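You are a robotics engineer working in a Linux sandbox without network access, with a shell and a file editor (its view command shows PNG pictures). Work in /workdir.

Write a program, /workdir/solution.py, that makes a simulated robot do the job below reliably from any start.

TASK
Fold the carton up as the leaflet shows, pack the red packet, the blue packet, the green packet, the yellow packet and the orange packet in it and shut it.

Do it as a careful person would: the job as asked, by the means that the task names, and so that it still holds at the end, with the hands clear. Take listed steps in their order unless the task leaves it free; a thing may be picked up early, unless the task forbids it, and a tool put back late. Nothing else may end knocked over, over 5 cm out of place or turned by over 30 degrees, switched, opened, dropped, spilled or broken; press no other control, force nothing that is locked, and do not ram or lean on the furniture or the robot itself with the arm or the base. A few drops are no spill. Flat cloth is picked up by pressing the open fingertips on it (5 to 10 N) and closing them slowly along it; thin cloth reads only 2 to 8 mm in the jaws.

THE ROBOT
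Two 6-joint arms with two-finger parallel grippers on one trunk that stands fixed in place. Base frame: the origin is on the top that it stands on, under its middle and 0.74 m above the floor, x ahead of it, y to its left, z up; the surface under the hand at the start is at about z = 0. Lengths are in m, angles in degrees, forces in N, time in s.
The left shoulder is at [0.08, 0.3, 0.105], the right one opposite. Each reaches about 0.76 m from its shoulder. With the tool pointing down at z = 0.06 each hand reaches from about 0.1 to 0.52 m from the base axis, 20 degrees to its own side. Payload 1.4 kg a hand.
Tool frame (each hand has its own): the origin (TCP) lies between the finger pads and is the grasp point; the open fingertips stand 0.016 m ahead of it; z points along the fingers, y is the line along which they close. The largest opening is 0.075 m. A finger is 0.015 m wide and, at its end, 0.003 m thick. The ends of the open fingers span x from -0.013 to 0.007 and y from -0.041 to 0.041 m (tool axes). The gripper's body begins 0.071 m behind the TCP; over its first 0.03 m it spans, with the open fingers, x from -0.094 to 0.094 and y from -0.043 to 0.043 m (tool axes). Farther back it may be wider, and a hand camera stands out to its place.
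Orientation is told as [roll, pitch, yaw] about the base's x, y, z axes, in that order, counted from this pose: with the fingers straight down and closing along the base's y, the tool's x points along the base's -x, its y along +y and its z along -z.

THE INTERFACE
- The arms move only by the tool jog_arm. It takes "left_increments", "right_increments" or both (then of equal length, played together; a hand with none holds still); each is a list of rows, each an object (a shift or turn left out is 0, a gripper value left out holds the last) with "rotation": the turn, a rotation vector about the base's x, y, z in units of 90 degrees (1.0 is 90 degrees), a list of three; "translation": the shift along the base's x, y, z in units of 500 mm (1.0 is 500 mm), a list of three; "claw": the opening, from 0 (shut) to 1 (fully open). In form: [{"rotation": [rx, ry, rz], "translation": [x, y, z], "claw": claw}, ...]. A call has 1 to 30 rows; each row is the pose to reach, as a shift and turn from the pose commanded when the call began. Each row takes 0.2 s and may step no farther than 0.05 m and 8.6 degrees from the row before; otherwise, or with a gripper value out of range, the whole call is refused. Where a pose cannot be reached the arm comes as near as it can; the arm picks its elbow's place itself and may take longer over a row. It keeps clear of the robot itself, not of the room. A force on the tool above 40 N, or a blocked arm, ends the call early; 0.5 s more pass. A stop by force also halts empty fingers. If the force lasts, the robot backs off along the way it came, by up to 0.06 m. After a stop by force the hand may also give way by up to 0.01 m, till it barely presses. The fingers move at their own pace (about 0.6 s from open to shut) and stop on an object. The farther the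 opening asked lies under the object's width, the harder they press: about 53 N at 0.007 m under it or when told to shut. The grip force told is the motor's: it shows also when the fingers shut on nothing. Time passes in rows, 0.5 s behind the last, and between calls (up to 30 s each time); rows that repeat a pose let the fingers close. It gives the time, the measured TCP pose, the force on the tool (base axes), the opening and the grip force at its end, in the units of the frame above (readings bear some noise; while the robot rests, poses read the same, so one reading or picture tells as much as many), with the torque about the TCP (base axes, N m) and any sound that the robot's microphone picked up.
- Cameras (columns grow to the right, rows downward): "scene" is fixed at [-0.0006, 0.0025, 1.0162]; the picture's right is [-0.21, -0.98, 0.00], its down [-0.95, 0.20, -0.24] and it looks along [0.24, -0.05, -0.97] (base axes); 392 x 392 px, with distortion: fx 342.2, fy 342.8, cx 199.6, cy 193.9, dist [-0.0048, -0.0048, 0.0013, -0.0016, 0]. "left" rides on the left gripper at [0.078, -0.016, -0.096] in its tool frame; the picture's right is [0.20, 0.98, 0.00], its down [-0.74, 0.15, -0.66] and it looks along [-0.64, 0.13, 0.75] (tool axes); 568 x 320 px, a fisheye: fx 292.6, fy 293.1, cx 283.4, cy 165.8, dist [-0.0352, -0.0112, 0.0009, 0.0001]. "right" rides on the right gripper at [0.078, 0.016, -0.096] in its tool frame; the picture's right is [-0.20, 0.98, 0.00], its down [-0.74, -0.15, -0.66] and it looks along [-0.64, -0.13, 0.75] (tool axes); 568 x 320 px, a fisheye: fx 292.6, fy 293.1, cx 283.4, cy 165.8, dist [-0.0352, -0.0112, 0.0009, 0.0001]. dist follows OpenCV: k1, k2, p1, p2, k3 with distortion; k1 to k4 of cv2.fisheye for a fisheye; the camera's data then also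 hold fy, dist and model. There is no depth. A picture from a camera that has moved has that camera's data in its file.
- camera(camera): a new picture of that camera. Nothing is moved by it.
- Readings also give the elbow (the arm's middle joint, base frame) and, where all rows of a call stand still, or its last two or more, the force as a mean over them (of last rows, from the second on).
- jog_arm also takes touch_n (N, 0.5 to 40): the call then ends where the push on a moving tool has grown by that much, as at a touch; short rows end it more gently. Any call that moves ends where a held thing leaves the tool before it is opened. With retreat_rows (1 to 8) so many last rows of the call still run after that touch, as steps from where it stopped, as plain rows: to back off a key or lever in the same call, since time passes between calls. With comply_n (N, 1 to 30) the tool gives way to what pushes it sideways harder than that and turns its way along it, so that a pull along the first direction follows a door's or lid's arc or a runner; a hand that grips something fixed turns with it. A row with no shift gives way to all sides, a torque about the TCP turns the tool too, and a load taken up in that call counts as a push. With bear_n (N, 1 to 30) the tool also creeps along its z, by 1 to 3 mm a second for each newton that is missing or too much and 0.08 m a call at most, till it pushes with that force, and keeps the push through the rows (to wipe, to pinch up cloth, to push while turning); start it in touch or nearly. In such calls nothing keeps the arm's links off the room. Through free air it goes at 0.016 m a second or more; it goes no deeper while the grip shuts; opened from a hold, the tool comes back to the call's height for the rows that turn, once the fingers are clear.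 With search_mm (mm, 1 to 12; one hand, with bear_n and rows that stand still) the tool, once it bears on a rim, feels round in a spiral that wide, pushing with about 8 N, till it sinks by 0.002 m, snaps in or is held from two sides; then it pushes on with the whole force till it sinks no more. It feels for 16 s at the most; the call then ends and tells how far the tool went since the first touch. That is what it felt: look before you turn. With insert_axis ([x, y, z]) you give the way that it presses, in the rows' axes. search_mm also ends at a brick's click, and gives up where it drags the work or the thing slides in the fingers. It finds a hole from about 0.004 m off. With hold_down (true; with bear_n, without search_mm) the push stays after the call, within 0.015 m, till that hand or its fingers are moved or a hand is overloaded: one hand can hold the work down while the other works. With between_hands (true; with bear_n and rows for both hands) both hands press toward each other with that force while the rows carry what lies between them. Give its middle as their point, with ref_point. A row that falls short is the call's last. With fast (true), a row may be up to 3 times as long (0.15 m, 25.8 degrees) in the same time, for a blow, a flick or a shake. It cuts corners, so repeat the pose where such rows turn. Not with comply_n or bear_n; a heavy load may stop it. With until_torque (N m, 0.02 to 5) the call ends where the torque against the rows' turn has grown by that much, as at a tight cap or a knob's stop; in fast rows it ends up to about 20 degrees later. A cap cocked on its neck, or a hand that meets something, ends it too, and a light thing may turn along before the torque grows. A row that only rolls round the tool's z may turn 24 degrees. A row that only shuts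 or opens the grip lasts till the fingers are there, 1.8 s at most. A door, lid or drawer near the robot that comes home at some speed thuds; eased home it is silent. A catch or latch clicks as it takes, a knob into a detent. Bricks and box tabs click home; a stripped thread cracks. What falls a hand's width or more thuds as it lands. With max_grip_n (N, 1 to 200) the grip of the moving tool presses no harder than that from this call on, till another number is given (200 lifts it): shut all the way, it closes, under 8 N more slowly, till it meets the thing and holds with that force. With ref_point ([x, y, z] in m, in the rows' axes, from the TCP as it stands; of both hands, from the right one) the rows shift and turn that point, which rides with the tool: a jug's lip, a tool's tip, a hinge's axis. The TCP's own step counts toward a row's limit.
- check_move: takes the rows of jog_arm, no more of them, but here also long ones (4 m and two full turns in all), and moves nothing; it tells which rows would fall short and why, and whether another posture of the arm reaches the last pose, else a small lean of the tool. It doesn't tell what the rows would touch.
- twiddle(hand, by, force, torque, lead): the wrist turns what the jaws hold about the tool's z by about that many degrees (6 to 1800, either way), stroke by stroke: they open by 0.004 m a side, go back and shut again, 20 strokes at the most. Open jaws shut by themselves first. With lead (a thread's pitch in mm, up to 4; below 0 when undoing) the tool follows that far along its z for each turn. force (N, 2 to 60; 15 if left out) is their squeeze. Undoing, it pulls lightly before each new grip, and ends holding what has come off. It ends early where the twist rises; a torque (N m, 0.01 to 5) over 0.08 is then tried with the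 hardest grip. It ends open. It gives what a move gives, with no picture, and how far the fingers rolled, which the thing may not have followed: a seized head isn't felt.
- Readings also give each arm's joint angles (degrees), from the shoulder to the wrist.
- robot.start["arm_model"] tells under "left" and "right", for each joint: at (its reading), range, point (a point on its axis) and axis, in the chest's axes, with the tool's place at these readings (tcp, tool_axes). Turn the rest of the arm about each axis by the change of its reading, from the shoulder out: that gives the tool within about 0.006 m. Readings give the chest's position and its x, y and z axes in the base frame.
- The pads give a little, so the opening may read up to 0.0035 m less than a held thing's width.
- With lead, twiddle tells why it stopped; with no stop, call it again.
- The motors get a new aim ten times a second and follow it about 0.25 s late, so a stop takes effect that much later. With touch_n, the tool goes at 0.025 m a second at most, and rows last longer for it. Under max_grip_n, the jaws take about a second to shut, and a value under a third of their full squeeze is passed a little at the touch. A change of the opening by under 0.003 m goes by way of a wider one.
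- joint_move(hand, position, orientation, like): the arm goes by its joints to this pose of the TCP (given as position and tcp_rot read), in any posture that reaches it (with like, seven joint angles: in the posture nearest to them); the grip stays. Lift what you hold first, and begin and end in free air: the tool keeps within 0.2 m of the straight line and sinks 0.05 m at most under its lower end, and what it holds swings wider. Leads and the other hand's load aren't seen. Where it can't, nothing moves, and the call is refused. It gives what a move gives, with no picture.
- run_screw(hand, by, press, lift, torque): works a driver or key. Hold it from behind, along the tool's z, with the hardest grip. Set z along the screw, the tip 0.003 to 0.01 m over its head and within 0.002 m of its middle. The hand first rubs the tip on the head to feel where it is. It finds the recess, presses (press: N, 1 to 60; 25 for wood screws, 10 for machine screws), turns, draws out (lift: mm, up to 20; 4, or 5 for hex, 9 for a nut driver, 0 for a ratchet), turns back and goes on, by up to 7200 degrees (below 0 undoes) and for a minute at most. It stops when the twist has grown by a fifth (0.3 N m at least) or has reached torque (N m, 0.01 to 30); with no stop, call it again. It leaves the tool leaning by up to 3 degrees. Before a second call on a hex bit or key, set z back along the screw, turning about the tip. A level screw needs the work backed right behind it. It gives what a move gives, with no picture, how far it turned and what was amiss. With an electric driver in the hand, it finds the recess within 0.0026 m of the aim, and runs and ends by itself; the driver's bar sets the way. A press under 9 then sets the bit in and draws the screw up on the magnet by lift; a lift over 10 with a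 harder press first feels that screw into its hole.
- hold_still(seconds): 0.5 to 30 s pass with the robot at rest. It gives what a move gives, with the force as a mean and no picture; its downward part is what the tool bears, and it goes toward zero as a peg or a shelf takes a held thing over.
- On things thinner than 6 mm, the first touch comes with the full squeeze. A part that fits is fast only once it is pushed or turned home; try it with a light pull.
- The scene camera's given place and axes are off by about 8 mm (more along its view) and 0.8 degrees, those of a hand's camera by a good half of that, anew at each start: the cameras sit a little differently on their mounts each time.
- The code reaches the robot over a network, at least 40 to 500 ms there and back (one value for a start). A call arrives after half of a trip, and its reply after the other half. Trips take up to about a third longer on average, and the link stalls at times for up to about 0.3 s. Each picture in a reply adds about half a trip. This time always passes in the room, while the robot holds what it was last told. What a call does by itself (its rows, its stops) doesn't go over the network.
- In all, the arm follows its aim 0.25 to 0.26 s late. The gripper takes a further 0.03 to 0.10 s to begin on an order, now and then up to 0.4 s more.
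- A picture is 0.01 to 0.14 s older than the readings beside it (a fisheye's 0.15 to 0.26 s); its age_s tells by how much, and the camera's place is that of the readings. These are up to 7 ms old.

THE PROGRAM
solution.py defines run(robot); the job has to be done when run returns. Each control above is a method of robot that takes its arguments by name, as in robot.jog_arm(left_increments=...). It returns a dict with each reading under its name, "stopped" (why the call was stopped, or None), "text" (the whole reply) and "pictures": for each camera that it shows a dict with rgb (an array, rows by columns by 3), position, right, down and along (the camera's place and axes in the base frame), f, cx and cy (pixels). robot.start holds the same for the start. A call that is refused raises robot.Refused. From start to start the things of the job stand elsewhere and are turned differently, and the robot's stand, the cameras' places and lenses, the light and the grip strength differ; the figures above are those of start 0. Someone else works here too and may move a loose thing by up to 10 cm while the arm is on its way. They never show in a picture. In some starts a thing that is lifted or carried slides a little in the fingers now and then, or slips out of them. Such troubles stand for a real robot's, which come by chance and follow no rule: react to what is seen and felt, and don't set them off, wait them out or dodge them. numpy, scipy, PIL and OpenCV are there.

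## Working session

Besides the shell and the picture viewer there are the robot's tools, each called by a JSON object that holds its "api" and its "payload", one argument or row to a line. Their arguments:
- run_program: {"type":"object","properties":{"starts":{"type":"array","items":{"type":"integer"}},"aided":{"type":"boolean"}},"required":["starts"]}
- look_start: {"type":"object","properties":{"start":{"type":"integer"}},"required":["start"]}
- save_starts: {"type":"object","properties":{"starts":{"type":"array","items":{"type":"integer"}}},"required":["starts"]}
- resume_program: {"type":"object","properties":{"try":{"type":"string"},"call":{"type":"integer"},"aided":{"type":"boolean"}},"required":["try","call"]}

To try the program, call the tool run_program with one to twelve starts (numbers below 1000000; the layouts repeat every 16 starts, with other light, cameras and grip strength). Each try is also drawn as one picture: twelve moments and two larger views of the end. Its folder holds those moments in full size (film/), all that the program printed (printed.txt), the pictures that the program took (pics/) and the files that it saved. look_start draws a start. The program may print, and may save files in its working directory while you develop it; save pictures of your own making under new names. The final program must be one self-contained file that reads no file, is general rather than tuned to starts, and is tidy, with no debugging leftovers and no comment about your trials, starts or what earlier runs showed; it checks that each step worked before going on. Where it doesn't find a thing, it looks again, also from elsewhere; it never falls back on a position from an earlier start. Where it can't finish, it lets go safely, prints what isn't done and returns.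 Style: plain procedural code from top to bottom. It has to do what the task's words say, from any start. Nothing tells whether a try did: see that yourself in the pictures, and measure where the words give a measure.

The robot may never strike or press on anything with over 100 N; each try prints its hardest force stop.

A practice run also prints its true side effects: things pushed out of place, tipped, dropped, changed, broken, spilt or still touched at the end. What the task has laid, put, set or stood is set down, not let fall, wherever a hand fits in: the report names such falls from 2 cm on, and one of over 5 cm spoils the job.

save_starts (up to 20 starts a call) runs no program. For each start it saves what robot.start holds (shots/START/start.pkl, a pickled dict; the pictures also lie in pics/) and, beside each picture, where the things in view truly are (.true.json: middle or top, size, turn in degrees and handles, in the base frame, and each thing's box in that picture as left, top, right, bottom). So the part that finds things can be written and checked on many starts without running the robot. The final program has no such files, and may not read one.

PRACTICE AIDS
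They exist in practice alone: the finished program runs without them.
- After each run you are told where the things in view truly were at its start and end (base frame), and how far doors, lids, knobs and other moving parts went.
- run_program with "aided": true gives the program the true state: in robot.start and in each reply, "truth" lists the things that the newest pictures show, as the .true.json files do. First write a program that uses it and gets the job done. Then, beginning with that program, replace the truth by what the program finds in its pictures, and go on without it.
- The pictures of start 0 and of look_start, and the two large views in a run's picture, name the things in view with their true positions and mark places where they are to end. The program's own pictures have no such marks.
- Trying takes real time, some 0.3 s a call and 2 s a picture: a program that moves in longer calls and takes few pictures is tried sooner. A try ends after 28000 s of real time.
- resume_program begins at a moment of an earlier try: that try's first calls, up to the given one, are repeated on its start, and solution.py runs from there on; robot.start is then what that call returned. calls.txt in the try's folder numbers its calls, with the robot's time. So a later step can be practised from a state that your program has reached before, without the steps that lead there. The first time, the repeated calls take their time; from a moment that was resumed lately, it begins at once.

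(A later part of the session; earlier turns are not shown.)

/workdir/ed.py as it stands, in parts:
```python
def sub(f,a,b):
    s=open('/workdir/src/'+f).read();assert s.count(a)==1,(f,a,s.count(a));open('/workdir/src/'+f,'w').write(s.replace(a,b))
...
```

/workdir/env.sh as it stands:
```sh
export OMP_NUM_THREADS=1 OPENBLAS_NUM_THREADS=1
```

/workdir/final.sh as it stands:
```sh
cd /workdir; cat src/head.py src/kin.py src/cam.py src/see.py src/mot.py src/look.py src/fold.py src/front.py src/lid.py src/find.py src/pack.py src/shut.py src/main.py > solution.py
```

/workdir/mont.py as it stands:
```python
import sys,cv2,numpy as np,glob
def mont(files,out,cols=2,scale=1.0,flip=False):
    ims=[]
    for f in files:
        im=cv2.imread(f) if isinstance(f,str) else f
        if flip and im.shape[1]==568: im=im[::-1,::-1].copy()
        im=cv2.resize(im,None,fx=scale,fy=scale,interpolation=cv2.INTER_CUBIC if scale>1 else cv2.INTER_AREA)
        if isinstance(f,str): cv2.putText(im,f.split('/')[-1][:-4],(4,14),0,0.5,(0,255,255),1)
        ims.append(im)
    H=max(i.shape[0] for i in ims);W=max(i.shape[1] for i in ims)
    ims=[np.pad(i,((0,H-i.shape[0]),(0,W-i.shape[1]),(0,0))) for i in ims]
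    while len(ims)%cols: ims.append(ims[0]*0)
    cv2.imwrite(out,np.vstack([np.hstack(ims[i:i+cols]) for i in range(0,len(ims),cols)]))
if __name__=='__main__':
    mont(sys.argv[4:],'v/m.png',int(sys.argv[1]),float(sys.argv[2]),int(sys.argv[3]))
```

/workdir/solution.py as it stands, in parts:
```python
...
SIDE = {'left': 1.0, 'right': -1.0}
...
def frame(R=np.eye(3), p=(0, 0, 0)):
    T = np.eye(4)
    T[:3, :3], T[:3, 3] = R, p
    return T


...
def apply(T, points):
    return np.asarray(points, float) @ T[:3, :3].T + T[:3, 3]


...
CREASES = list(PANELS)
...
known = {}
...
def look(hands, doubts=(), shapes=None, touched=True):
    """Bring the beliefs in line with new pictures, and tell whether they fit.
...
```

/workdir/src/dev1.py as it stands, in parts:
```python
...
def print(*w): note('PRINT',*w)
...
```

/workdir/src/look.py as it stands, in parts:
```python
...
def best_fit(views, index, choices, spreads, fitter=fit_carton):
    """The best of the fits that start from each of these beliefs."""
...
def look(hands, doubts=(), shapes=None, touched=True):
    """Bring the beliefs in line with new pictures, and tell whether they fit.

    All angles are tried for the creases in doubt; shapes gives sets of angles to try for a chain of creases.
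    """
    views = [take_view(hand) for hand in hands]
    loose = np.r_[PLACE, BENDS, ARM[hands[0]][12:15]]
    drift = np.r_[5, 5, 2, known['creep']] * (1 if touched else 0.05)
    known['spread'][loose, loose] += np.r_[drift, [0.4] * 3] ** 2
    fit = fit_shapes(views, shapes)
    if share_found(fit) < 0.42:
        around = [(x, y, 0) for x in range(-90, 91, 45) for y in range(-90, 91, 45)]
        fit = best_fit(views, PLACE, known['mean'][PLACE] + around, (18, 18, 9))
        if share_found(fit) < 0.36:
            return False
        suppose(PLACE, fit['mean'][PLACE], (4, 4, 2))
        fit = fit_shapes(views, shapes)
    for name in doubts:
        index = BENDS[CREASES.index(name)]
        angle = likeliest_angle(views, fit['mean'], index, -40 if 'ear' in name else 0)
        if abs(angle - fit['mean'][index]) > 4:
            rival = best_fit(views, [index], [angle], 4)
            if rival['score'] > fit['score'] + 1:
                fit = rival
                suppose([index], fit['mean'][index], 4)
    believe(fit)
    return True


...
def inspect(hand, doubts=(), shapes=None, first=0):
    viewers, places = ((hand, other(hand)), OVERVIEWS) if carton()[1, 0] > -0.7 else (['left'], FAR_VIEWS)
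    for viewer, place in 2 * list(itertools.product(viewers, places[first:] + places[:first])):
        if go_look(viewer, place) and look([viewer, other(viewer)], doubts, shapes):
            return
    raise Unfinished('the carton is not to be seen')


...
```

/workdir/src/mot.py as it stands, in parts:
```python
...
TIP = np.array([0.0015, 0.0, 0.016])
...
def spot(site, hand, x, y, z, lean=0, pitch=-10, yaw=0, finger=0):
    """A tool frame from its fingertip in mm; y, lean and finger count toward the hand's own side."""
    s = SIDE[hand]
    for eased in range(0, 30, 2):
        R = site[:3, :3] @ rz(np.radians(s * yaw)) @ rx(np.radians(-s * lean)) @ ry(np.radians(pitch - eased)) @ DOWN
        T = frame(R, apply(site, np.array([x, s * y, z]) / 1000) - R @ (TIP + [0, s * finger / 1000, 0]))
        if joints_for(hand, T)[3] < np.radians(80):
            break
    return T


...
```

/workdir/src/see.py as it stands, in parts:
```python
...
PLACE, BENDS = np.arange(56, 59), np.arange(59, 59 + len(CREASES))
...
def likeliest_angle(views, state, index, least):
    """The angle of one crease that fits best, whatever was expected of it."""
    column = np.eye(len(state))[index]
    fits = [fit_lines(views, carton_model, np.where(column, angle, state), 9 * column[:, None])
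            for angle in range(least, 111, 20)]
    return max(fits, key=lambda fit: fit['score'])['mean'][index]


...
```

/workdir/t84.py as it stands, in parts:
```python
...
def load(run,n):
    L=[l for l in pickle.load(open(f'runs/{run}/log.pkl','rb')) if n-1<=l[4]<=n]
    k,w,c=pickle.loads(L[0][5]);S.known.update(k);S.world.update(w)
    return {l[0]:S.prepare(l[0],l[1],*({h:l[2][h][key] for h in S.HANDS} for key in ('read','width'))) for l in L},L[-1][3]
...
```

```bash
cd /workdir && cat src/front.py src/lid.py src/main.py; cat t84.py; cat src/dev1.py
```

```text
# ---------------------------------------------------------------- the front wall
CROSSWISE = placed(0.23, -0.01, -90)
LOCKED = {'front': 89.4, 'top': 83, 'inner': 96, 'left side': 89, 'right side': 89,
          'left front ear': 90, 'right front ear': 90}
UNLOCKED = {'front': (25, 25, 25, 50, 50, 50, 50, 70),
            'top': (2, 20, 42, 20, 55, 55, 65, 70),
            'inner': (0, 10, 2, 10, 15, 45, 70, 85)}


def facing(box):
    """The carton's frame as the hands work on it from its front (left hand) and its back (right hand)."""
    return box @ frame(rz(np.pi / 2))


def nose_down(box, degrees):
    return box @ hinged((-66.5, 0, 1.5), (0, -1, 0), degrees)


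def profile(*links):
    """y and z, seen from the side, of the end of links (length, angle) that start at a crease of the base."""
    return (66.5, 1.5) + sum(length * np.array(cos_sin(angle)) for length, angle in links)


def front_is_flat():
    return bend('front') < 17 and bend('top') + bend('inner') < 18


def swing_box():
    """Take the left wall and slide the box round, its lid in the air; tipping it on the way bends the front wall up."""
    box, midway = carton(), placed(0.225, -0.032, -44)
    at = lambda site, z=22: spot(site, 'left', 0, 99, z, 1, -8)
    slide = lambda A, B: [pose(at(nose_down(between(A, B, k), 13))) for k in np.linspace(0, 1, 5)]
    move(left=[pose(at(box, 70), 0.5, pace=0.04), pose(at(box)), pose(claw=0, rows=3), pose(rows=2)],
         right=parked('right'))
    if front_is_flat():
        move(left=slide(box, midway) + [pose(at(nose_down(midway, a)), force=(0, 0, -a / 12)) for a in (25, 40, 55)])
        rest(3)
        move(left=[pose(at(nose_down(midway, a))) for a in (40, 25)])
        expect('front', 24)
        box = midway
    goal = CROSSWISE @ placed(0, 0, -2)
    move(left=slide(box, goal) + [pose(at(goal), rows=3), pose(), pose(claw=0.4, rows=3), pose(), pose(at(goal, 70))])
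    expect_at(CROSSWISE)
    for name in ('base', 'back', 'lid'):
        expect(name, 1.5, 3)


def turn_crosswise():
    lies_well = lambda: lies_at(CROSSWISE, 0.03, 10) and not front_is_flat()

    def check():
        inspect('left', ['front'])
        return lies_well()

    if not lies_well():
        attempt('turning the carton', swing_box, check)


def on_inner(wall, over, along, off=0):
    """y and z of a point on the inner wall, which stands at the angle over to the front wall; off counts outward."""
    return profile((45, wall), (6.8, wall + min(over, 90)), (along, wall + over), (off, wall + over - 90))


def crease_top():
    """Take the inner wall between the fingers and bend it round one fingertip at the front wall's upper crease."""
    turn_crosswise()
    site, start = facing(carton()), bend('front')

    def at(wall, lean, gap, out=0, lift=0):
        c, s = cos_sin(lean)
        y, z = on_inner(wall, 0, -12, -2 - lift) + out * np.array((s, c))
        return pose(spot(site, 'left', 48, y, z, lean, -15, finger=-gap / 2), gap / 75)

    entry = lambda along: pose(spot(site, 'left', 48, *on_inner(start, 0, along, -4), 52, -15), 0.45)
    move(right=hold_down(site, 'right', -15, 48, 42, 20),
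         left=[above(entry(62)['aim'], 0.08, 0.45), entry(62), entry(10), at(28, 48, 26, lift=4)])
    move(left=[at(30, 30, 24), at(22, 5, 24), at(14, -15, 24), at(8, -28, 22)])
    rest(3)
    move(left=[at(16, -5, 24), at(22, 10, 30), at(22, 10, 30, 62)], right=[pose(), pose(), *raised('right')])
    for name, angle in (('front', 26), ('top', 35), ('inner', 2)):
        expect(name, angle)


def roll_front():
    """Push the front wall up and the inner wall over the ears, till a finger stands on each side of the two."""
    site, wall, over = facing(carton()), bend('front'), bend('top') + bend('inner')

    def behind(wall, over, along=31, off=3):
        y, z = on_inner(wall, over, along, off)
        total = wall + over
        gap = np.interp(total, (125, 170), (0, 1)) * max(0, np.interp(total, (208, 240), (96, 78)) - y)
        T = spot(site, 'left', 48, y, z, np.interp(total, (80, 130, 210), (40, 30, 3)), finger=-gap / 2)
        return pose(T, gap / 75, (0, 0, -np.interp(total, (110, 150, 190, 250), (0, 2, 7, 4))), rows=2)

    def astride(wall, off=2, along=32, lean=50, gap=55, down=0):
        T = spot(site, 'left', 48, *profile((along, wall), (off, 0)), lean, finger=gap / 2)
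        return pose(T, gap / 75, (0, 0, -down), rows=2)

    if wall < 42 or wall + over < 100:
        stages = [(22, 55), (35, 62), (50, 64), (64, 66), (76, 70), (84, 80),
                  (86, 95), (87, 108), (87, 120), (87, 135), (88, 150)]
        way = [behind(wall, over, 60, 20), behind(wall, over, off=10),
               *(behind(*stage) for stage in stages if sum(stage) > wall + over)]
    else:
        way = [astride(wall, 55, 40), astride(wall, 6), astride(75), astride(90), astride(90, 2, 33, 30, 45, 2),
               astride(90, 3, 30, 15, 42, 6), astride(90, 6, 22, 3, 37, 5)]
    move(right=hold_down(site, 'right', -15, 48, 42, 24), left=[above(way[0]['aim'], 0.1, way[0]['claw']), *way[:2]])
    move(left=way[2:])
    rest(1)


def latch_front():
    """Squeeze the two walls and rock the grip inward till the tabs click into the base, and once more to seat them."""
    box = carton()

    def at(y, z, lean, gap, down=2, twist=0, rows=3):
        T = spot(facing(box), 'left', 48, y, z, lean)
        return pose(T, gap / 75, (0, 0, -down), rows=rows, torque=twist * box[:3, 1])

    move(left=at(58, 20, 0, 28), right=raised('right') + [parked('right')])
    move(left=[at(60, 18, -10, 22, 2, 0.2), at(62, 19, -10, 15, 2, 0.4)])
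    for gap in (6, 6, 5, 4, 5):
        last = world['clicked']
        move(left=[at(63, 22, -3, 12), at(64, 24, 3, 11), at(64, 24, 3, gap, 2, -0.2)])
        move(left=[at(64, 23, 0, gap, 10, 0.3, 2), at(65, 22, -12, gap + 2.5, 16, 0.8, 5)])
        if last:
            rest(2)
            break
    move(left=[at(63, 20, -4, 18, 0), at(66, 20, 0, 75, 0, rows=5), at(66, 80, 0, 75, 0)])
    expect_at(box, 10)


def close_front():
    def step():
        if bend('top') + bend('inner') < 18:
            crease_top()
            inspect('left', ['front', 'top'])
        turn_crosswise()
        roll_front()
        latch_front()

    def check():
        if world['clicked']:
            for name, angle in LOCKED.items():
                expect(name, angle, 0.5)
        inspect('left', shapes=None if world['clicked'] else UNLOCKED)
        return world['clicked']

    world['clicked'] = False
    attempt('locking the front wall', step, check, 6)


# ---------------------------------------------------------------- the back wall and the lid
FOR_WINGS, FOR_LID = placed(0.27, 0.02, -108), placed(0.265, 0.02, -85)


def on_lid(wall, lid, along, off=0):
    """y and z of a point on the lid, seen from the side; off counts outward."""
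    return profile((45, wall), (along, wall + lid), (off, wall + lid - 90))


def at_front(box, z=22):
    return spot(facing(box), 'left', 45, 63, z, 0, -5)


def take_front():
    box = carton()
    move(left=[pose(at_front(box, 75), 0.5, pace=0.04), pose(at_front(box)), pose(claw=0.07, rows=3), pose(rows=2)])


def hold_front_at(goal):
    """Slide the tray to the goal by its front wall and keep hold of it. Tells where it has come to lie."""
    take_front()
    move(left=[pose(at_front(goal), rows=4), pose(force=(0, 0, -3), lead=0)])
    expect_at(goal, 4)
    if not look(HANDS) or not lies_at(goal, 0.012, 5) or arms['left']['width'] > 0.0105:
        raise Trouble('the wall has slid in the fingers')
    return carton()


def leave_front():
    move(left=[pose(claw=1, force=(0, 0, 0), rows=4), pose(), *raised('left', 0.075)])


def raise_back():
    """Tip the tray by its front wall, catch the lid on a finger and push the back wall up against the ears."""
    def behind(site, y, z, lean, gap=75, pitch=0):
        return pose(spot(facing(site), 'right', -25, y, z, lean, pitch, finger=gap / 2), gap / 75)

    box, goal = carton(), placed(0.26, 0, -88)
    tipped = nose_down(goal, 22)
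    take_front()
    move(left=[pose(at_front(nose_down(box, 22))), pose(at_front(tipped))], right=behind(tipped, 290, -25, 62))
    move(right=behind(tipped, 228, -28, 62))
    move(left=pose(at_front(goal), force=(0, 0, -3), rows=5), right=behind(goal, *on_lid(35, 0, 108), 58))
    move(right=[behind(goal, *on_lid(wall, lid, 104, 2), lean, 50, -15)
                for wall, lid, lean in ((55, 0, 52), (72, 0, 45), (90, 0, 40), (90, 12, 35))])
    rest(3)
    move(right=[behind(goal, *on_lid(wall, 0, along, 2), 45, 60)
                for wall, along in ((80, 104), (60, 105), (38, 115), (38, 180))])
    leave_front()
    expect_at(goal)
    expect('base', 0, 0.05)
    expect('back', 44)
    expect('lid', 1, 3)


def fold_wing(name, corner):
    """Take a wing by its corner and twist it in."""
    side, first, rests = SIDE[name.split()[0]], np.clip(bend(name), 12, 72), bend('back') + 0.7 * bend('lid')
    box = hold_front_at(FOR_WINGS)

    def at(wall, angle, along=corner):
        wing = box @ hinged((66.6, 0, 1.5), (0, -1, 0), wall) @ hinged((173, side * 91.9, 1.5), (side, 0, 0), angle)
        R = wing[:3, :3] @ np.array([[0, 0, -1], [-side, 0, 0], [0, side, 0]])
        return frame(R, apply(wing, np.array([along, side * 123, 1.5]) / 1000) - R @ TIP)

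    move(right=[pose(at(55, max(50, first), 295), 0.7, pace=0.04),
                pose(at(rests + 2, first + 3, 245)), pose(at(rests, first))])
    move(right=[pose(at(48 if first < 30 else rests, first), 0, rows=4), pose(rows=2),
                *(pose(at(min(40 + a / 3, 60), a)) for a in np.linspace(first + 18, 160, 10))])
    rest(7)
    move(right=[pose(at(58, 140)), pose(at(52, 120)), pose(at(46, 97)), pose(claw=0.25, rows=3), pose(at(46, 90, 295))])
    leave_front()
    expect(name, 88)


def fold_wings():
    for name, edge_on in (('left wing', 1), ('right wing', 0)):
        grips, bars = itertools.cycle((206, 210, 202)), itertools.count(85, -2)
        attempt('folding the ' + name, lambda: fold_wing(name, next(grips)),
                lambda: bent('left', next(bars), name, first=edge_on))


def fold_flap():
    """Take the lid's flap from its edge and twist it in."""
    wall, start = bend('back') + 0.7 * bend('lid'), bend('flap')
    site = facing(hold_front_at(FOR_LID))

    def at(wall, angle, out=14):
        return spot(site, 'right', 0, *profile((168, wall), (out, wall + angle)), 90 - wall - angle, -20)

    move(right=[pose(at(wall, min(start, 25), 55), 0.8, pace=0.04), pose(at(wall, start))])
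    twist = [pose(at(*angles)) for angles in np.linspace((wall, start), (18, 108), 6)[1:]]
    move(right=[pose(claw=0, rows=4), pose(rows=2), *twist])
    rest(3)
    move(right=[pose(at(22, 75)), pose(at(30, 55), 0.2, rows=3), pose(at(40, 35, 20), 0.7), pose(at(40, 25, 55))])
    leave_front()
    expect('back', 27)
    expect('flap', 60)


def fold_lid():
    attempt('raising the back wall', raise_back, lambda: bent('left', 34, 'back'))
    fold_wings()
    attempt('folding the flap', fold_flap, lambda: bent('left', 50, 'flap', 'back'))


# ---------------------------------------------------------------- the job
def get_ready():
    find_carton()
    place_blank(0.012)
    calibrate()


def shut_box():
    attempt('shutting the lid', shut_lid, is_shut, 6)


def run(robot):
    steps = [('finding the blank', get_ready),
             *((f'raising the {hand} side wall', raise_side, hand) for hand in HANDS),
             ('folding the ears', fold_ears),
             ('locking the front wall', close_front),
             ('folding the back wall, the wings and the flap', fold_lid),
             *((f'packing the {name} packet', pack_packet, name) for name in SIZES),
             ('shutting the lid', shut_box)]
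    begin(robot)
    for k, (_, step, *arguments) in enumerate(steps):
        try:
            step(*arguments)
        except Exception as reason:
            print(f'Stopped: {reason}. Not done:', ', '.join(what for what, *_ in steps[k:]))
            let_go()
            break
    else:
        print('The carton is folded, packed and shut.')
    go_look('left', PARKED, 1)
import pickle,sys,numpy as np,cv2
import solution as S
from mont import mont
def load(run,n):
    L=[l for l in pickle.load(open(f'runs/{run}/log.pkl','rb')) if n-1<=l[4]<=n]
    k,w,c=pickle.loads(L[0][5]);S.known.update(k);S.world.update(w)
    return {l[0]:S.prepare(l[0],l[1],*({h:l[2][h][key] for h in S.HANDS} for key in ('read','width'))) for l in L},L[-1][3]
def draw(v):
    im=cv2.resize(v['rgb'][...,::-1],None,fx=2,fy=2);n,f=S.carton_model(v,S.known['mean'])
    for a,b in S.project(v,f(S.known['mean']))*2+.5: cv2.circle(im,tuple(np.int32((a+b)/2)),1,(0,255,0),-1)
    return im[::-1,::-1].copy()
if __name__=='__main__':
    V,T=load('088_start2019',135);S.take_view=V.get
    print(S.known['mean'][S.BENDS].round());S.look(list(V),['front','top']);print(S.known['mean'][S.BENDS].round());out=[draw(v) for v in V.values()]
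    V,T=load('088_start2019',135);S.look(list(V));print(S.known['mean'][S.BENDS].round());out+=[draw(v) for v in V.values()]
    mont(out,'v/m.png',2,0.7)

import pickle, time, sys, base64
np.set_printoptions(precision=1,suppress=True,linewidth=170)
LOG=[]; TRUE={}; STATES={}; NOTES=open('notes.txt','w'); RESUME=None
def note(*w): NOTES.write(' '.join(map(str,w))+'\n');NOTES.flush()
import builtins
def print(*w): note('PRINT',*w)
class Spy:
    def __init__(s,r): s.r=r; s.Refused=r.Refused; s.start=r.start; s.n=0
    def __getattr__(s,name):
        def call(**kw):
            if 'aim' in arms['left']: STATES[s.n]=pickle.dumps((known,{k:v for k,v in world.items() if k not in('robot','reply')},CLAW))
            r=getattr(s.r,name)(**kw); s.n+=1; CLAW.update({h:kw[h+'_increments'][-1]['claw'] for h in HANDS if h+'_increments' in kw})
            for t in r.get('truth',[]): TRUE[t['name'].replace('carton ','')]=dict(t,n=s.n)
            if name=='camera': LOG.append((kw['camera'],r['pictures'][kw['camera']],{h:dict(a) for h,a in arms.items()},dict(TRUE),s.n,STATES[s.n-1]))
            for l in r['text'].split('\n'):
                if l and not l.startswith(('left_','right_','chest','clock','taken')) and not re.search('joints allow|stops so far',l): note('   !',s.n,name,re.sub('approached as far as the arm can: |; the commanded.*|; shor.*','',l))
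            return r
        return call
CLAW={}
SHORT={'left side':'LS','right side':'RS','left front ear':'LF','right front ear':'RF','left back ear':'LB','right back ear':'RB','front wall':'F','wall top':'T','inner wall':'I','back wall':'B','lid':'L','lid flap':'P','left lid wing':'LW','right lid wing':'RW'}
MINE=dict(zip(CREASES,'X F T I B L P LS RS LF RF LB RB LW RW'.split()))
def restore(k,w):
    world.update(w)
    if 'creep' not in k:
        k=dict(mean=np.insert(k['mean'],59,0),spread=np.insert(np.insert(k['spread'],59,0,0),59,0,1));k['spread'][59,59]=1e-4;world['latched']=bool(w['locked'])
        k['creep']=np.where((abs(k['mean'][BENDS])>1)&~np.isin(CREASES,w['locked']),2,.3);k['creep'][0]=.01
    known.update(k)
def true_box():
    if 'carton' not in TRUE: return carton()
    c=TRUE['carton'];return placed(*c['centre'][:2],c['yaw']+90)
LAST={};I=lambda v:','.join('%d'%x for x in np.round(v))
def say(label='',hands=HANDS):
    n=world['robot'].n;B=inverse(true_box());r=world['reply'];out=[]
    if 'carton' in TRUE:
        c=TRUE['carton'];now={'box':I([*(np.array(c['centre'])*1000),c['yaw']+90,c['tilt']]),**{SHORT[k]:'%d'%round(t['now']) for k,t in sorted(TRUE.items()) if k in SHORT}}
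        now.update({k[:3]:I([*(np.array(t['centre'])*1000),t['yaw'],t['tilt']]) for k,t in TRUE.items() if k.endswith('packet') and 'centre' in t})
        out=['%s=%s'%(k,v) for k,v in now.items() if LAST.get(k,'0')!=v];LAST.update(now)
    note(n,label,*out,*['| %s %s e%s f%s w%.0f/%.0f'%(h[0],I(apply(B,tip(h))*1000),I(B[:3,:3]@(tip(h)-apply(arms[h]['aim'],TIP))*1000),I(B[:3,:3]@r[h+'_ft_force']),r[h+'_gripper_width']*1000,r.get(h+'_gripper_force',0)) for h in hands])
def snap(*cams):
    for cam in cams: world['robot'].camera(camera=cam)
_move,_rest,_look,_believe=move,rest,look,believe
def move(**k):
    label=sys._getframe(1).f_code.co_name
    try: _move(**k)
    finally:
        if label!='go_look': say(label,[h for h in HANDS if h in k])
def rest(t): _rest(t);say('rest',())
def believe(fit): _believe(fit);LAST['fit']=fit
def look(hand,doubts=(),shapes=None,**k):
    t=time.process_time();ok=_look(hand,doubts,shapes,**k);out=[];doubts=[*doubts,*(shapes or ())]
    if 'carton' in TRUE:
        c=TRUE['carton'];out=['err',I(known['mean'][PLACE]-[c['centre'][0]*1000,c['centre'][1]*1000,(c['yaw']+270)%360-180])]
    T={SHORT[k]:t['now'] for k,t in TRUE.items() if k in SHORT and t['n']>=world['robot'].n-1}
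    out+=['%s=%d'%(k,round(bend(n)))+('(%+d)'%round(bend(n)-T[k]) if k in T else '') for n,k in MINE.items() if n in doubts or abs(bend(n)-T.get(k,bend(n)))>4]
    note(world['robot'].n,'LOOK',hand[0][0],'%.2f'%share_found(LAST['fit']) if ok else 'LOST',I(known['mean'][PLACE]),*out,'%.0fs'%(time.process_time()-t));return ok
_packet_in=packet_in
def packet_in(view,name):
    f=_packet_in(view,name);t=TRUE.get(name+' packet')
    if f: note(world['robot'].n,'SEES',name,'%.2f %d'%(share_found(f,[name]),f['score']),I(f['mean']),*(['err',I([*(f['mean'][:3]-np.array(t['centre'])*1000),(f['mean'][5]-t['yaw']+90)%180-90])] if t and 'centre' in t else []))
    else: note(world['robot'].n,'SEES no',name)
    return f
_run,_begin=run,begin
def begin(robot): pass
def main(): _run(None)
def run(robot):
    _begin(Spy(robot))
    for t in robot.start.get('truth',[]): TRUE.setdefault(t['name'].replace('carton ',''),dict(t,n=0))
    if RESUME:
        k,w,c=pickle.loads(base64.b64decode(RESUME[1]));restore(k,w);world['robot'].n+=RESUME[0]
        for h in HANDS: take_over(h);arms[h].update(aim=tool(h),claw=c[h])
    try: main()
    except (Trouble,Unfinished) as e: note('TROUBLE',e)
    finally: pickle.dump(LOG,open('log.pkl','wb'));world['robot'].hold_still(seconds=.5);pickle.dump(STATES,open('states.pkl','wb'))
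```

```bash
cd /workdir && . ./env.sh && cat ed.py && cat > t85.py <<'E'
import sys,numpy as np
import solution as S
from t84 import load
_bf=S.best_fit
def bf(views,index,choices,spreads,**k):
    f=_bf(views,index,choices,spreads,**k)
    if len(index)==1: print('   rival',S.CREASES[index[0]-59],np.round(choices,1),'->',f['mean'][index].round(1),'score %.1f'%f['score'])
    return f
S.best_fit=bf
_fs=S.fit_shapes
def fs(v,s):
    f=_fs(v,s);print('   first score %.1f'%f['score'],f['mean'][S.BENDS].round());return f
S.fit_shapes=fs
for run,n,doubts in [('088_start2019',135,['front','top']),('088_start2019',135,['top'])]:
    V,T=load(run,n);S.take_view=V.get
    print(run,n,doubts,{k:round(t['now']) for k,t in T.items() if 'now' in t and k in('front wall','wall top','inner wall')})
    S.look(list(V),doubts);print('  =>',S.known['mean'][S.BENDS].round())
E
python3 t85.py
```

```text
def sub(f,a,b):
    s=open('/workdir/src/'+f).read();assert s.count(a)==1,(f,a,s.count(a));open('/workdir/src/'+f,'w').write(s.replace(a,b))
def fun(f,text):
    """replace (or append) the top-level functions given in text"""
    import re
    s=open('/workdir/src/'+f).read()
    for part in re.split(r'\n\n\n(?=def )',text.strip('\n')):
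        name=re.match(r'def (\w+)',part)[1]
        m=re.search(r'^def %s\(.*?(?=\n\n\n|\n*\Z)'%name,s,re.S|re.M)
        s=s[:m.start()]+part+s[m.end():] if m else s.rstrip('\n')+'\n\n\n'+part+'\n'
    open('/workdir/src/'+f,'w').write(s)
088_start2019 135 ['front', 'top'] {'front wall': 20, 'wall top': 39, 'inner wall': 2}
   first score 164.7 [ 3. 22. 33. -0.  2.  3.  0. 84. 81. 87. 88. 87. 88. -0. -0.]
   rival front [-7.8] -> [-9.3] score 169.9
  => [ 3. -9. 29. -4.  2.  3.  0. 84. 81. 87. 88. 87. 88. -0. -0.]
088_start2019 135 ['top'] {'front wall': 20, 'wall top': 39, 'inner wall': 2}
   first score 164.7 [ 3. 22. 33. -0.  2.  3.  0. 84. 81. 87. 88. 87. 88. -0. -0.]
  => [ 3. 22. 33. -0.  2.  3.  0. 84. 81. 87. 88. 87. 88. -0. -0.]
```

```bash
cd /workdir && cat src/find.py src/pack.py src/shut.py
```

```text
# ---------------------------------------------------------------- seeing the packets
SIZES = {'red': (82, 27, 20), 'blue': (78, 26, 18), 'green': (86, 28, 20),
         'yellow': (70, 24, 18), 'orange': (74, 24, 17)}
# Hue, its spread and the least saturation: in plain light first, then paled by glare.
COLOURS = {'red': [(0, 13, 0.58), (0, 10, 0.35)], 'blue': [(215, 25, 0.3)], 'green': [(125, 45, 0.3), (125, 45, 0.2)],
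           'yellow': [(48, 11, 0.7), (53, 11, 0.3)], 'orange': [(25, 9, 0.76), (27, 10, 0.66), (29, 11, 0.56)]}
CORNERS = np.array(list(np.ndindex(2, 2, 2))) - 0.5


def packet_frame(state):
    return frame(Rotation.from_euler('xyz', state[3:6], degrees=True).as_matrix(), state[:3] / 1000)


def outline_model(name):
    def model(view, guess):
        eye, corners = eye_frame(view, known['mean']), CORNERS * SIZES[name]
        pixels = project(view, apply(inverse(eye) @ packet_frame(guess), corners / 1000))
        rim = corners[cv2.convexHull(pixels.astype(np.float32), returnPoints=False)[:, 0]]
        lines = np.vstack([pieces(a, b, 3) for a, b in zip(rim, np.roll(rim, -1, 0))])
        ends = lambda state: apply(inverse(eye) @ packet_frame(state), lines * (1 + state[6] / np.array(SIZES[name])))
        return np.full(len(lines), name), ends

    return model


def closed(mask):
    return cv2.morphologyEx(mask.astype(np.uint8), cv2.MORPH_CLOSE, np.ones((5, 5), np.uint8))


def patches_of(view, name):
    """For each packet-sized patch of this colour: how pale it is, its rectangle, and masks that take in its label."""
    smooth = cv2.GaussianBlur(view['rgb'] / np.float32(255), (0, 0), 0.7)
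    hue, saturation, value = cv2.split(cv2.cvtColor(smooth, cv2.COLOR_RGB2HSV))
    points, pixels = ground(view, 0.018, 0.002)
    coloured = np.zeros(hue.shape, bool)
    for paled, (middle, spread, least) in enumerate(COLOURS[name]):
        lit = value > (0.7 if paled else 0.07)
        coloured |= (np.abs((hue - middle + 180) % 360 - 180) < spread) & (saturation > least) & lit
        masks = [closed(coloured | (saturation < pale)) for pale in (0.3, 0.18)]
        _, patches, sizes, _ = cv2.connectedComponentsWithStats(closed(sample(coloured * view['free'], pixels) > 0.5))
        for k, area in enumerate(sizes[:, cv2.CC_STAT_AREA]):
            if 100 < area < 2000:
                yield paled, cv2.minAreaRect(np.float32(points[patches == k][:, :2] * 1000)), masks


def packet_in(view, name):
    """The fit of the packet, if a patch of its colour together with the pale label has its outline.

    A packet that is paled, on its side or far out among the other things has to fit better to be believed.
    """
    best, found = 1.5, None
    for paled, ((x, y), (long, wide), yaw), masks in patches_of(view, name):
        ray = eye_frame(view, known['mean'])[:3, 3] * 1000 - (x, y, 18)
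        root = np.diag([6.0, 6, 0, 1.5, 1.5, 8, 1.5])
        root[:3, 2] = 10 * ray / ray[2]
        for mask, roll in itertools.product(masks, (0, 90)):
            shape = dict(view, shades=np.float32(0.3) * np.dstack([mask] * 2))
            guess = np.array([x, y, 18, roll, 0, yaw + 90 * (wide > long), 0])
            fit = fit_lines([shape], outline_model(name), guess, root, 1)
            score = fit['score'] - 2 * paled - 6 * (roll > 0) - 9 * (abs(y) > 500)
            if score > best:
                best, found = score, fit
    return found


# ---------------------------------------------------------------- packing
BOARD_VIEWS = [(215, 250, 120, 0, -4, -20), (198, 380, 120, 0, -4, 30), (125, 455, 115, 0, -4, 70)]
# Where each packet is set down, with room for the fingers, and where it is then pushed to; in mm along the box's y.
ROW = {'red': (59, 59), 'blue': (13, 32), 'green': (-15, 5), 'yellow': (-40, -21), 'orange': (-62, -62)}


def turn_box(goal):
    """Take the left wall and slide the open box round."""
    box = carton()
    at = lambda site, z=30: spot(site, 'left', 0, 97, z, 0, -8)
    move(left=[pose(at(box, 75), 0.45, pace=0.04), pose(at(box)), pose(claw=0, rows=3), pose(rows=2)],
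         right=parked('right'))
    move(left=[pose(at(between(box, goal, k)), pace=0.01) for k in np.linspace(0, 1, 7)]
         + [pose(rows=2), pose(claw=0.3, rows=3), pose(), pose(at(goal, 75))])
    expect_at(goal)


def bring_box(goal):
    def check():
        inspect('left')
        return lies_at(goal, 0.025, 8)

    if not lies_at(goal, 0.025, 8):
        attempt('turning the box', lambda: turn_box(goal), check)


def sees(hand, name):
    fit = packet_in(take_view(hand), name)
    if fit:
        world['packets'][name] = packet_frame(fit['mean'])
    return bool(fit)


def corners(name):
    return apply(world['packets'][name], CORNERS * SIZES[name] / 1000)


def under_packet(hand, name):
    """The frame on the table under a packet, turned the way that suits this hand's wrist."""
    T = world['packets'][name]
    sites = [placed(*T[:2, 3], heading(T) + flip) for flip in (0, 180)]
    return min(sites, key=lambda site: abs(joints_for(hand, spot(site, hand, 0, 0, 75, 0, 0))[5]))


def hovers_over(name):
    """Bring the nearer hand above the packet's last known place, and tell whether it shows between the fingers."""
    world['packer'] = hand = 'left' if world['packets'][name][1, 3] > 0 else 'right'
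    for _ in range(4):
        site = under_packet(hand, name)
        if not (go_look(hand, (-10, 0, 75, 0, 0), 1, site) and sees(hand, name)):
            break
        if np.linalg.norm((world['packets'][name] - site)[:2, 3]) < 0.02:
            return True
    return False


def find_packet(name):
    if name in world['packets'] and hovers_over(name):
        return
    hands = world['packer'], other(world['packer'])
    for claw, places, hand in itertools.product((1, 0), (BOARD_VIEWS, OVERVIEWS), hands):
        if any(go_look(hand, place, claw) and sees(hand, name) and hovers_over(name) for place in places):
            return
    raise Unfinished(f'the {name} packet is not to be seen')


def holds(hand):
    return arms[hand]['claw'] == 0 and 0.013 < arms[hand]['width'] < 0.032


def carry(hand, way, tight=None):
    move(tight=tight, **{hand: way})
    if not holds(hand):
        raise Trouble('it is not in the fingers')
    if astray(hand) > 0.02:
        raise Trouble('something is in the way')


def feel_top(hand, at, guess):
    """The height in mm at which the shut fingers come to bear on the packet."""
    move(**{hand: [pose(at(guess + 35), 0, rows=3), pose(at(guess + 7), pace=0.01)]})
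    for z in np.arange(guess + 1, 2, -6):
        before = tip(hand)[2]
        move(**{hand: pose(at(z))})
        if tip(hand)[2] < 0.0115:
            break
        if before - tip(hand)[2] < 0.003:
            return tip(hand)[2] * 1000
    raise Trouble('it is not under the fingers')


def put_in(name):
    """Take a packet from above and set it down on the floor of the box."""
    hand = world['packer']
    site = under_packet(hand, name)
    upright = frame(p=(0, 0, -0.075)) @ inverse(site) @ spot(site, hand, 0, 0, 75, 0, 0)
    outside = lambda z: site @ frame(p=(0, 0, z / 1000)) @ upright
    inside = lambda z, y=ROW[name][0]: carton() @ frame(p=(0.005, y / 1000, z / 1000)) @ upright
    low = feel_top(hand, outside, max(corners(name)[:, 2].max() * 1000, 22)) - 10
    astride = [pose(outside(low + 28)), pose(claw=0.6, rows=3), pose(), pose(outside(low), pace=0.01)]
    move(tight=0.002, **{hand: astride})
    move(grip=25, **{hand: [pose(claw=0), pose(rows=5)]})
    underhang = sum(SIZES[name][1:]) - arms[hand]['width'] * 1000 - 12
    try:
        carry(hand, pose(outside(72), pace=0.012))
        carry(hand, [pose(inside(72, np.clip((inverse(carton()) @ site)[1, 3] * 1000, -140, 140))), pose(inside(72))])
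        if not look([hand, other(hand)]):
            raise Trouble('the box is not under the hand')
        carry(hand, [pose(inside(72)), pose(inside(underhang + 28), pace=0.01)], 0.002)
        carry(hand, [pose(inside(underhang + 1), pace=0.006), pose()])
    except Trouble:
        if holds(hand):
            move(**{hand: [*raised(hand, 0.072), pose(outside(72)), pose(outside(low), pace=0.01)]})
        raise
    move(grip=200, **{hand: [pose(claw=(arms[hand]['width'] + 0.009) / OPENING), pose(rows=3)]})
    move(**{hand: [pose(inside(32), pace=0.006), pose(inside(75))]})
    world['packets'][name] = carton() @ placed(0, ROW[name][0] / 1000, 0)
    world['set down'] = name


def corners_in_box(name):
    return apply(inverse(carton()), corners(name)) * 1000


def is_in(name):
    """Look, and tell whether the packet lies in its place, clear of where the lid, its flap and its wings will come."""
    find_packet(name)
    points = corners_in_box(name)
    return (np.abs(points - (5, 0, 0)) < (62, 88, 40)).all() and np.abs(points[:, 1] - ROW[name][0]).max() < 30


def push_up(name, beyond):
    """Push a packet along the floor of the box against the one before it, to make room for the next."""
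    hand = world['packer']
    at = lambda y, z: spot(carton(), hand, 5, SIDE[hand] * y, z, -SIDE[hand] * 16, 0)
    start, end = corners_in_box(name)[:, 1].min() - 10, ROW[name][1] - SIZES[name][1] / 2 - 3 + beyond
    move(**{hand: [pose(at(start, 60), 0, rows=4), pose(at(start, 11), pace=0.01),
                   pose(at(end, 11), pace=0.004), pose()]})
    move(**{hand: [pose(at(end - 10, 14), rows=2), pose(at(end - 10, 70))]})
    world['packets'][name] = carton() @ placed(0, ROW[name][1] / 1000, 0)


def is_pushed_up(name):
    find_packet(name)
    return corners_in_box(name)[:, 1].min() > ROW[name][1] - SIZES[name][1] / 2 - 11


def pack_packet(name):
    def step():
        if not lies_at(goal, 0.025, 8):
            bring_box(goal)
            find_packet(name)
        put_in(name)

    goal = placed(0.195, np.clip(world['free side'], -0.02, 0.02), 0)
    bring_box(goal)
    find_packet(name)
    attempt(f'packing the {name} packet', step, lambda: is_in(name) and world['set down'] == name, 8)
    if ROW[name][1] > ROW[name][0]:
        beyond = itertools.count(1, 4)
        attempt(f'pushing up the {name} packet', lambda: push_up(name, next(beyond)), lambda: is_pushed_up(name))


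# ---------------------------------------------------------------- shutting
LID_SHAPES = {'back': (88, 72, 55, 45, 25),
              'lid': (93, 50, 45, 15, 0),
              'flap': (85, 62, 62, 62, 62)}


def insist(hand, way, tolerance=0.0025, most=9):
    """Bear on harder or softer till the loaded hand has come as far along this way as its aim."""
    for _ in range(3):
        miss = (apply(arms[hand]['aim'], TIP) - tip(hand)) @ way
        if abs(miss) < tolerance:
            return
        J = jacobian(hand, arms[hand]['read'])[:3]
        force = arms[hand]['force'][:3] + np.linalg.solve(J / STIFFNESS @ J.T + 0.0003 * np.eye(3), miss * way)
        move(**{hand: pose(force=force * min(1, most / np.linalg.norm(force)))})


def lid_slope():
    """How far the lid has come over from upright."""
    return bend('back') + bend('lid') - 90


def behind_lid(wall, angle, along, lean, gap=0, inward=0, down=0):
    """The right hand's upper finger on the outside of the lid; with the hand open, the lower one backs the box."""
    site, pitch = facing(carton()), np.interp(wall, (30, 90), (8, -4))
    T = spot(site, 'right', 0, *on_lid(wall, angle, along, 3), lean, pitch, finger=-gap / 2 - 1)
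    return pose(T, gap / 75, toward(site, 'right', 0, -inward, -down))


def before_lid(y, z, lean=45, inward=0, down=0, **more):
    site = facing(carton())
    return pose(spot(site, 'left', 0, y, z, lean, -8), 0, toward(site, 'left', 0, -inward, -down), **more)


def on_flap(lid, flap, off=3, **more):
    y, z = profile((45, 90), (123, 90 + lid), (21, 90 + lid + flap), (off, lid + flap))
    return before_lid(-y, z, **more)


def lift_lying_lid():
    """Hold the front wall down, get under the lid and lead it over."""
    bring_box(FOR_LID)
    below = min(bend('back') + 0.7 * bend('lid'), 45) - 9
    move(left=[before_lid(70, 80, 55), before_lid(64, 58, 55), before_lid(64, 50, 55),
               before_lid(64, 50, 55, 1, 7, lead=0, rows=2)],
         right=[behind_lid(38, 0, 200, 30), behind_lid(below + 6, 0, 165, 50), behind_lid(below, 0, 145, 60)])
    move(right=[behind_lid(below, 0, 98, 60), behind_lid(45, 0, 98, 62), behind_lid(65, 0, 80, 60),
                behind_lid(85, 0, 60, 55, 0, 1), behind_lid(90, 15, 58, 50, 30, 2)])
    move(right=[behind_lid(90, 35, 59, 42, 64, 2, 1), behind_lid(90, 50, 59, 39, 75, 1.5, 1),
                behind_lid(90, 63, 60, 42, 75, 3, 2.5)])


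def tip_standing_lid():
    """Push the back wall up before touching a lid that is bent already, or its wings come down on the ears."""
    def behind_wall(y, lean, inward=0):
        return pose(spot(site, 'right', 0, y, 31, lean, -4, finger=38.5), 1, toward(site, 'right', 0, -inward, 0))

    if not lies_at(FOR_LID, 0.02, 8):
        hold_front_at(FOR_LID)
        leave_front()
    site = facing(carton())
    move(left=[before_lid(90, 75, 55), before_lid(80, 33, 55), before_lid(72, 33, 55)],
         right=[above(behind_wall(170, 45)['aim'], 0.1, 1), behind_wall(150, 64), behind_wall(92, 78)])
    move(left=[before_lid(70, 33, 55, 4, rows=3), before_lid(70, 33, 55, 5, rows=3)],
         right=[behind_wall(78, 78, 4), behind_wall(70, 76, 6), behind_wall(70, 60, 6)])
    move(left=[before_lid(71, 33, 55, 1), before_lid(80, 40, 55)], right=behind_lid(90, 63, 60, 42, 75, 3, 2.5))


def bring_lid_over():
    """Bring the lid over till the flap hangs above the front wall."""
    (lift_lying_lid if lid_slope() < -20 else tip_standing_lid)()
    box = carton()
    if astray('right') > 0.014:
        raise Trouble('the lid is caught on something')
    move(left=[before_lid(72, 55, 55), before_lid(100, 65), before_lid(100, 85)],
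         right=pose(force=toward(facing(box), 'right', 0, -2, -3), lead=0))
    expect('back', 89, 2)
    expect('lid', 61, 4)
    if not look(HANDS, ['flap']) or not lies_at(box, 0.02, 10):
        raise Trouble('the box has not stayed between the hands')


def tuck_flap():
    """Bend the flap in and keep it so, following the lid, till it has come down behind the front wall."""
    site, flap, seen, high = facing(carton()), bend('flap') - 3, lid_slope(), tip('right')[2]
    felt = lambda: seen + 1300 * (high - tip('right')[2])
    move(left=[on_flap(seen + 2, flap - 5, 20), on_flap(seen + 2, flap)])
    move(left=[on_flap(seen + 2, 75, inward=1, down=1), on_flap(seen + 2, 95, inward=3)])
    move(left=on_flap(felt() + 3, 120, 0, inward=4, lean=50), right=pose(force=toward(site, 'right', 0, -5, -4)))
    insist('left', site[:3, 1])
    for aim in (69, 75, 81, 85, 88):
        move(left=on_flap(min(felt() + 5, 77), np.interp(felt(), (66, 74), (118, 112)), 0, inward=4, down=1, lean=47),
             right=behind_lid(90, aim, 62, 75 - aim / 2, 75, 3.3, 3))
        if felt() > 75:
            move(left=before_lid(90, 60), right=behind_lid(90, max(aim, 82), 62, 35, 75, 0, 3))
            return
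    raise Trouble('the lid does not come down')


def press_lid():
    site = facing(carton())
    move(right=[behind_lid(90, 85, 63, 33, 75, 0, 4), behind_lid(90, 91, 64, 30, 75, 0, 7)])
    rest(3)
    world['lid home'] = tip('right')[2] < 0.03
    move(left=before_lid(120, 90),
         right=[behind_lid(90, 85, 55, 30, 75), pose(spot(site, 'right', 0, 130, 120, 30, -8))])


def shut_lid():
    world['lid home'] = False
    if lid_slope() < 78:
        bring_lid_over()
        tuck_flap()
    else:
        move(left=parked('left'), right=[above(behind_lid(90, 85, 55, 30, 75)['aim'], 0.11, 1), pose()])
    press_lid()


def is_shut():
    """The hand has felt the lid go home, and it shows so from one of the views."""
    for first in range(len(FAR_VIEWS)):
        inspect('left', shapes=LID_SHAPES, first=first)
        if not world['lid home']:
            break
        if bend('back') > 78 and lid_slope() > 81:
            return True
    return False
```

```bash
cd /workdir && . ./env.sh && for f in runs/0[6-8]*/notes.txt; do grep -A3 'crease_top' $f | grep LOOK | sed "s|^|$(dirname $f | cut -d/ -f2) |" ; done | awk '{s=$1; for(i=2;i<=NF;i++) if($i ~ /^(F|T)=/) s=s" "$i; print s}' | tail -70 | column -c 200
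```

```text
bash: column: command not found
```

```bash
cd /workdir && . ./env.sh && for f in runs/0[6-8]*/notes.txt; do grep -A3 'crease_top' $f | grep LOOK | sed "s|^|$(dirname $f | cut -d/ -f2) |" ; done | awk '{s=$1; for(i=2;i<=NF;i++) if($i ~ /^(F|T)=/) s=s" "$i; print s}' | tail -72 | sed 's/_start/_/' | paste - - - -
```

```text
061_1 F=21(+3) T=35(-5)	061_10 F=16(-1) T=34(-7)	061_12 F=15(-4) T=37(-3)	061_2 F=20(+1) T=37(-3)
061_3 F=14(-5) T=39(-1)	061_7 F=20(+1) T=36(-2)	061_8 F=13(-7) T=40(-2)	061_9 F=16(-2) T=36(-3)
062_16 F=22(+3) T=33(-5)	062_20 F=12(-6) T=43(+5)	062_21 F=18(-2) T=41(+2)	062_22 F=15(-2) T=39(+0)
062_27 F=22(+3) T=34(-4)	062_29 F=11(-7) T=40(+3)	062_30 F=21(+3) T=35(-5)	062_31 F=13(-5) T=43(+4)
063_20 F=13(-7) T=44(+5)	063_22 F=15(-3) T=39(+0)	063_27 F=16(-4) T=38(+0)	063_29 F=21(+3) T=34(-4)
063_30 F=21(+3) T=33(-7)	063_34 F=14(-5) T=42(+3)	063_35 F=20(+1) T=34(-5)	063_44 F=16(-5) T=41(-1)
072_100 F=15(-2) T=38(+0)	072_101 F=11(-8) T=44(+6)	072_102 F=22(+3) T=34(-4)	072_103 F=14(-4) T=39(+0)
072_104 F=16(-2) T=38(-2)	072_105 F=24(+4) T=32(-8)	072_106 F=16(-2) T=39(-1)	072_107 F=14(-3) T=39(+0)
072_108 F=16(-4) T=39(-2)	072_109 F=16(-2) T=38(+1)	072_110 F=18(-2) T=38(-3)	072_114 F=20(+2) T=34(-4)
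074_209 F=16(-3) T=39(-1)	079_211 F=14(-6) T=40(+1)	079_304 F=15(-2) T=38(+1)	079_305 F=21(+2) T=36(-3)
079_306 F=19(+0) T=37(-1)	079_307 F=21(+2) T=35(-5)	079_308 F=11(-7) T=44(+5)	079_310 F=22(+3) T=34(-5)
079_314 F=17(-2) T=39(-1)	079_315 F=18(-2) T=37(+1)	079_316 F=25(+4) T=34(-6)	079_318 F=15(-3) T=40(+0)
079_319 F=20(+1) T=37(-1)	081_400 F=19(+0) T=37(-2)	081_401 F=12(-6) T=40(+0)	081_402 F=21(+1) T=36(-2)
081_403 F=16(-3) T=37(-2)	081_405 F=14(-5) T=42(+3)	081_407 F=19(-1) T=36(-4)	081_408 F=23(+3) T=35(-6)
081_409 F=21(+3) T=33(-7)	081_411 F=21(+2) T=35(-2)	081_412 F=17(-3) T=40(-3)	081_413 F=18(-1) T=36(-3)
081_415 F=13(-5) T=39(+0)	088_2007 F=19(-1) T=36(-4)	088_2009 F=24(+4) T=35(-4)	088_2019 F=-9(-29) T=29(-9)
088_604 F=22(+3) T=33(-7)			
```

```bash
cd /workdir && . ./env.sh && python3 - <<'E'
from ed import *
sub('look.py',"""        index = BENDS[CREASES.index(name)]
        angle = likeliest_angle(views, fit['mean'], index, -40 if 'ear' in name else 0)
        if abs(angle - fit['mean'][index]) > 4:
            rival = best_fit(views, [index], [angle], 4)
            if rival['score'] > fit['score'] + 1:
""","""        index, least = BENDS[CREASES.index(name)], -40 if 'ear' in name else 0
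        angle = likeliest_angle(views, fit['mean'], index, least)
        if abs(angle - fit['mean'][index]) > 4:
            rival = best_fit(views, [index], [angle], 4)
            if rival['score'] > fit['score'] + 1 and rival['mean'][index] > least - 5:
""")
sub('see.py',"""    return max(fits, key=lambda fit: fit['score'])['mean'][index]""","""    return max(fits, key=lambda fit: (fit['mean'][index] > least - 5, fit['score']))['mean'][index]""")
sub('see.py','"""The angle of one crease that fits best, whatever was expected of it."""','"""The possible angle of one crease that fits best, whatever was expected of it."""')
sub('front.py',"inspect('left', ['front', 'top'])","inspect('left', ['top'])")
sub('front.py',"(('front', 26), ('top', 35), ('inner', 2))","(('front', 23), ('top', 37), ('inner', 2))")
sub('mot.py',"""    s = SIDE[hand]
    for eased in range(0, 30, 2):""","""    s = SIDE[hand]
    point = apply(site, np.array([x, s * y, z]) / 1000)
    point[2] = max(point[2], 0)
    for eased in range(0, 30, 2):""")
sub('mot.py',"T = frame(R, apply(site, np.array([x, s * y, z]) / 1000) - R @ (TIP","T = frame(R, point - R @ (TIP")
sub('mot.py','"""A tool frame from its fingertip in mm; y, lean and finger count toward the hand\'s own side."""','"""A tool frame from its fingertip in mm, never under the table; y, lean and finger count toward the hand\'s side."""')
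E
sh final.sh; awk 'length>120' solution.py; cat > t85b.py <<'E'
import pickle,re
exec(open('t85.py').read().split('for run,n')[0])
for run,n in [('088_start2019',135),('086_start2009',99),('086_start2009',125),('088_start2007',55),('074_start211',82)]:
    line=[l for l in open(f'runs/{run}/notes.txt') if l.startswith(f'{n} LOOK')][0];print(run,line.strip())
    M=dict(zip('X F T I B L P LS RS LF RF LB RB LW RW'.split(),S.CREASES))
    doubts=[M[k] for k in re.findall(r'(\w+)=',line)]
    V,T=load(run,n);S.take_view=V.get
    S.look(list(V),doubts);print('  =>',S.known['mean'][S.BENDS].round())
E
python3 t85b.py
```

```text
088_start2019 135 LOOK l 0.71 235,-11,-92 err -8,2,1 F=-9(-29) T=29(-9) I=-4(-5) 4s
   first score 164.7 [ 3. 22. 33. -0.  2.  3.  0. 84. 81. 87. 88. 87. 88. -0. -0.]
  => [ 3. 22. 33. -0.  2.  3.  0. 84. 81. 87. 88. 87. 88. -0. -0.]
086_start2009 99 LOOK l 0.72 171,35,-5 err -3,-4,1 LS=81(-5) LB=13(+0) 3s
   first score 131.4 [ -0.  -0.  -0.  -0.   0.  -0.   0.  81.  86. -15. -16. -13. -15.  -0.
   0.]
   rival left side [85.9] -> [85.7] score 131.6
   rival left back ear [12.6] -> [12.6] score 149.2
  => [ -0.  -0.  -0.  -0.   0.  -0.   0.  81.  86. -15. -16.  13. -16.  -0.
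   0.]
086_start2009 125 LOOK l 0.72 174,38,-5 err -1,-1,1 LF=56(+0) 3s
   first score 151.1 [ -0.   0.  -0.  -0.   0.  -0.   0.  83.  86. -16. -15.  86. -16.  -0.
   0.]
   rival left front ear [55.9] -> [55.9] score 157.3
  => [ -0.  -0.  -0.  -0.   0.  -0.   0.  83.  86.  56. -15.  86. -16.  -0.
   0.]
088_start2007 55 LOOK l 0.74 177,-39,4 err -4,1,-1 LS=0(+0) LF=0(+0) LB=0(+0) 4s
   first score 176.4 [-0. -0. -0.  0. -0.  0.  0. -0. -0.  0. -0.  0. -0.  0. -0.]
  => [-0. -0. -0.  0. -0.  0.  0. -0. -0.  0. -0.  0. -0.  0. -0.]
074_start211 82 LOOK l 0.72 174,15,4 err 0,1,0 LS=57(+0) LF=0(+0) LB=0(+0) 5s
   first score 153.5 [-0.  0.  0.  0.  0. -0.  0. 57. -0.  0. -0.  0.  0.  0.  0.]
  => [-0.  0.  0.  0.  0. -0.  0. 57. -0.  0. -0.  0.  0.  0.  0.]
```

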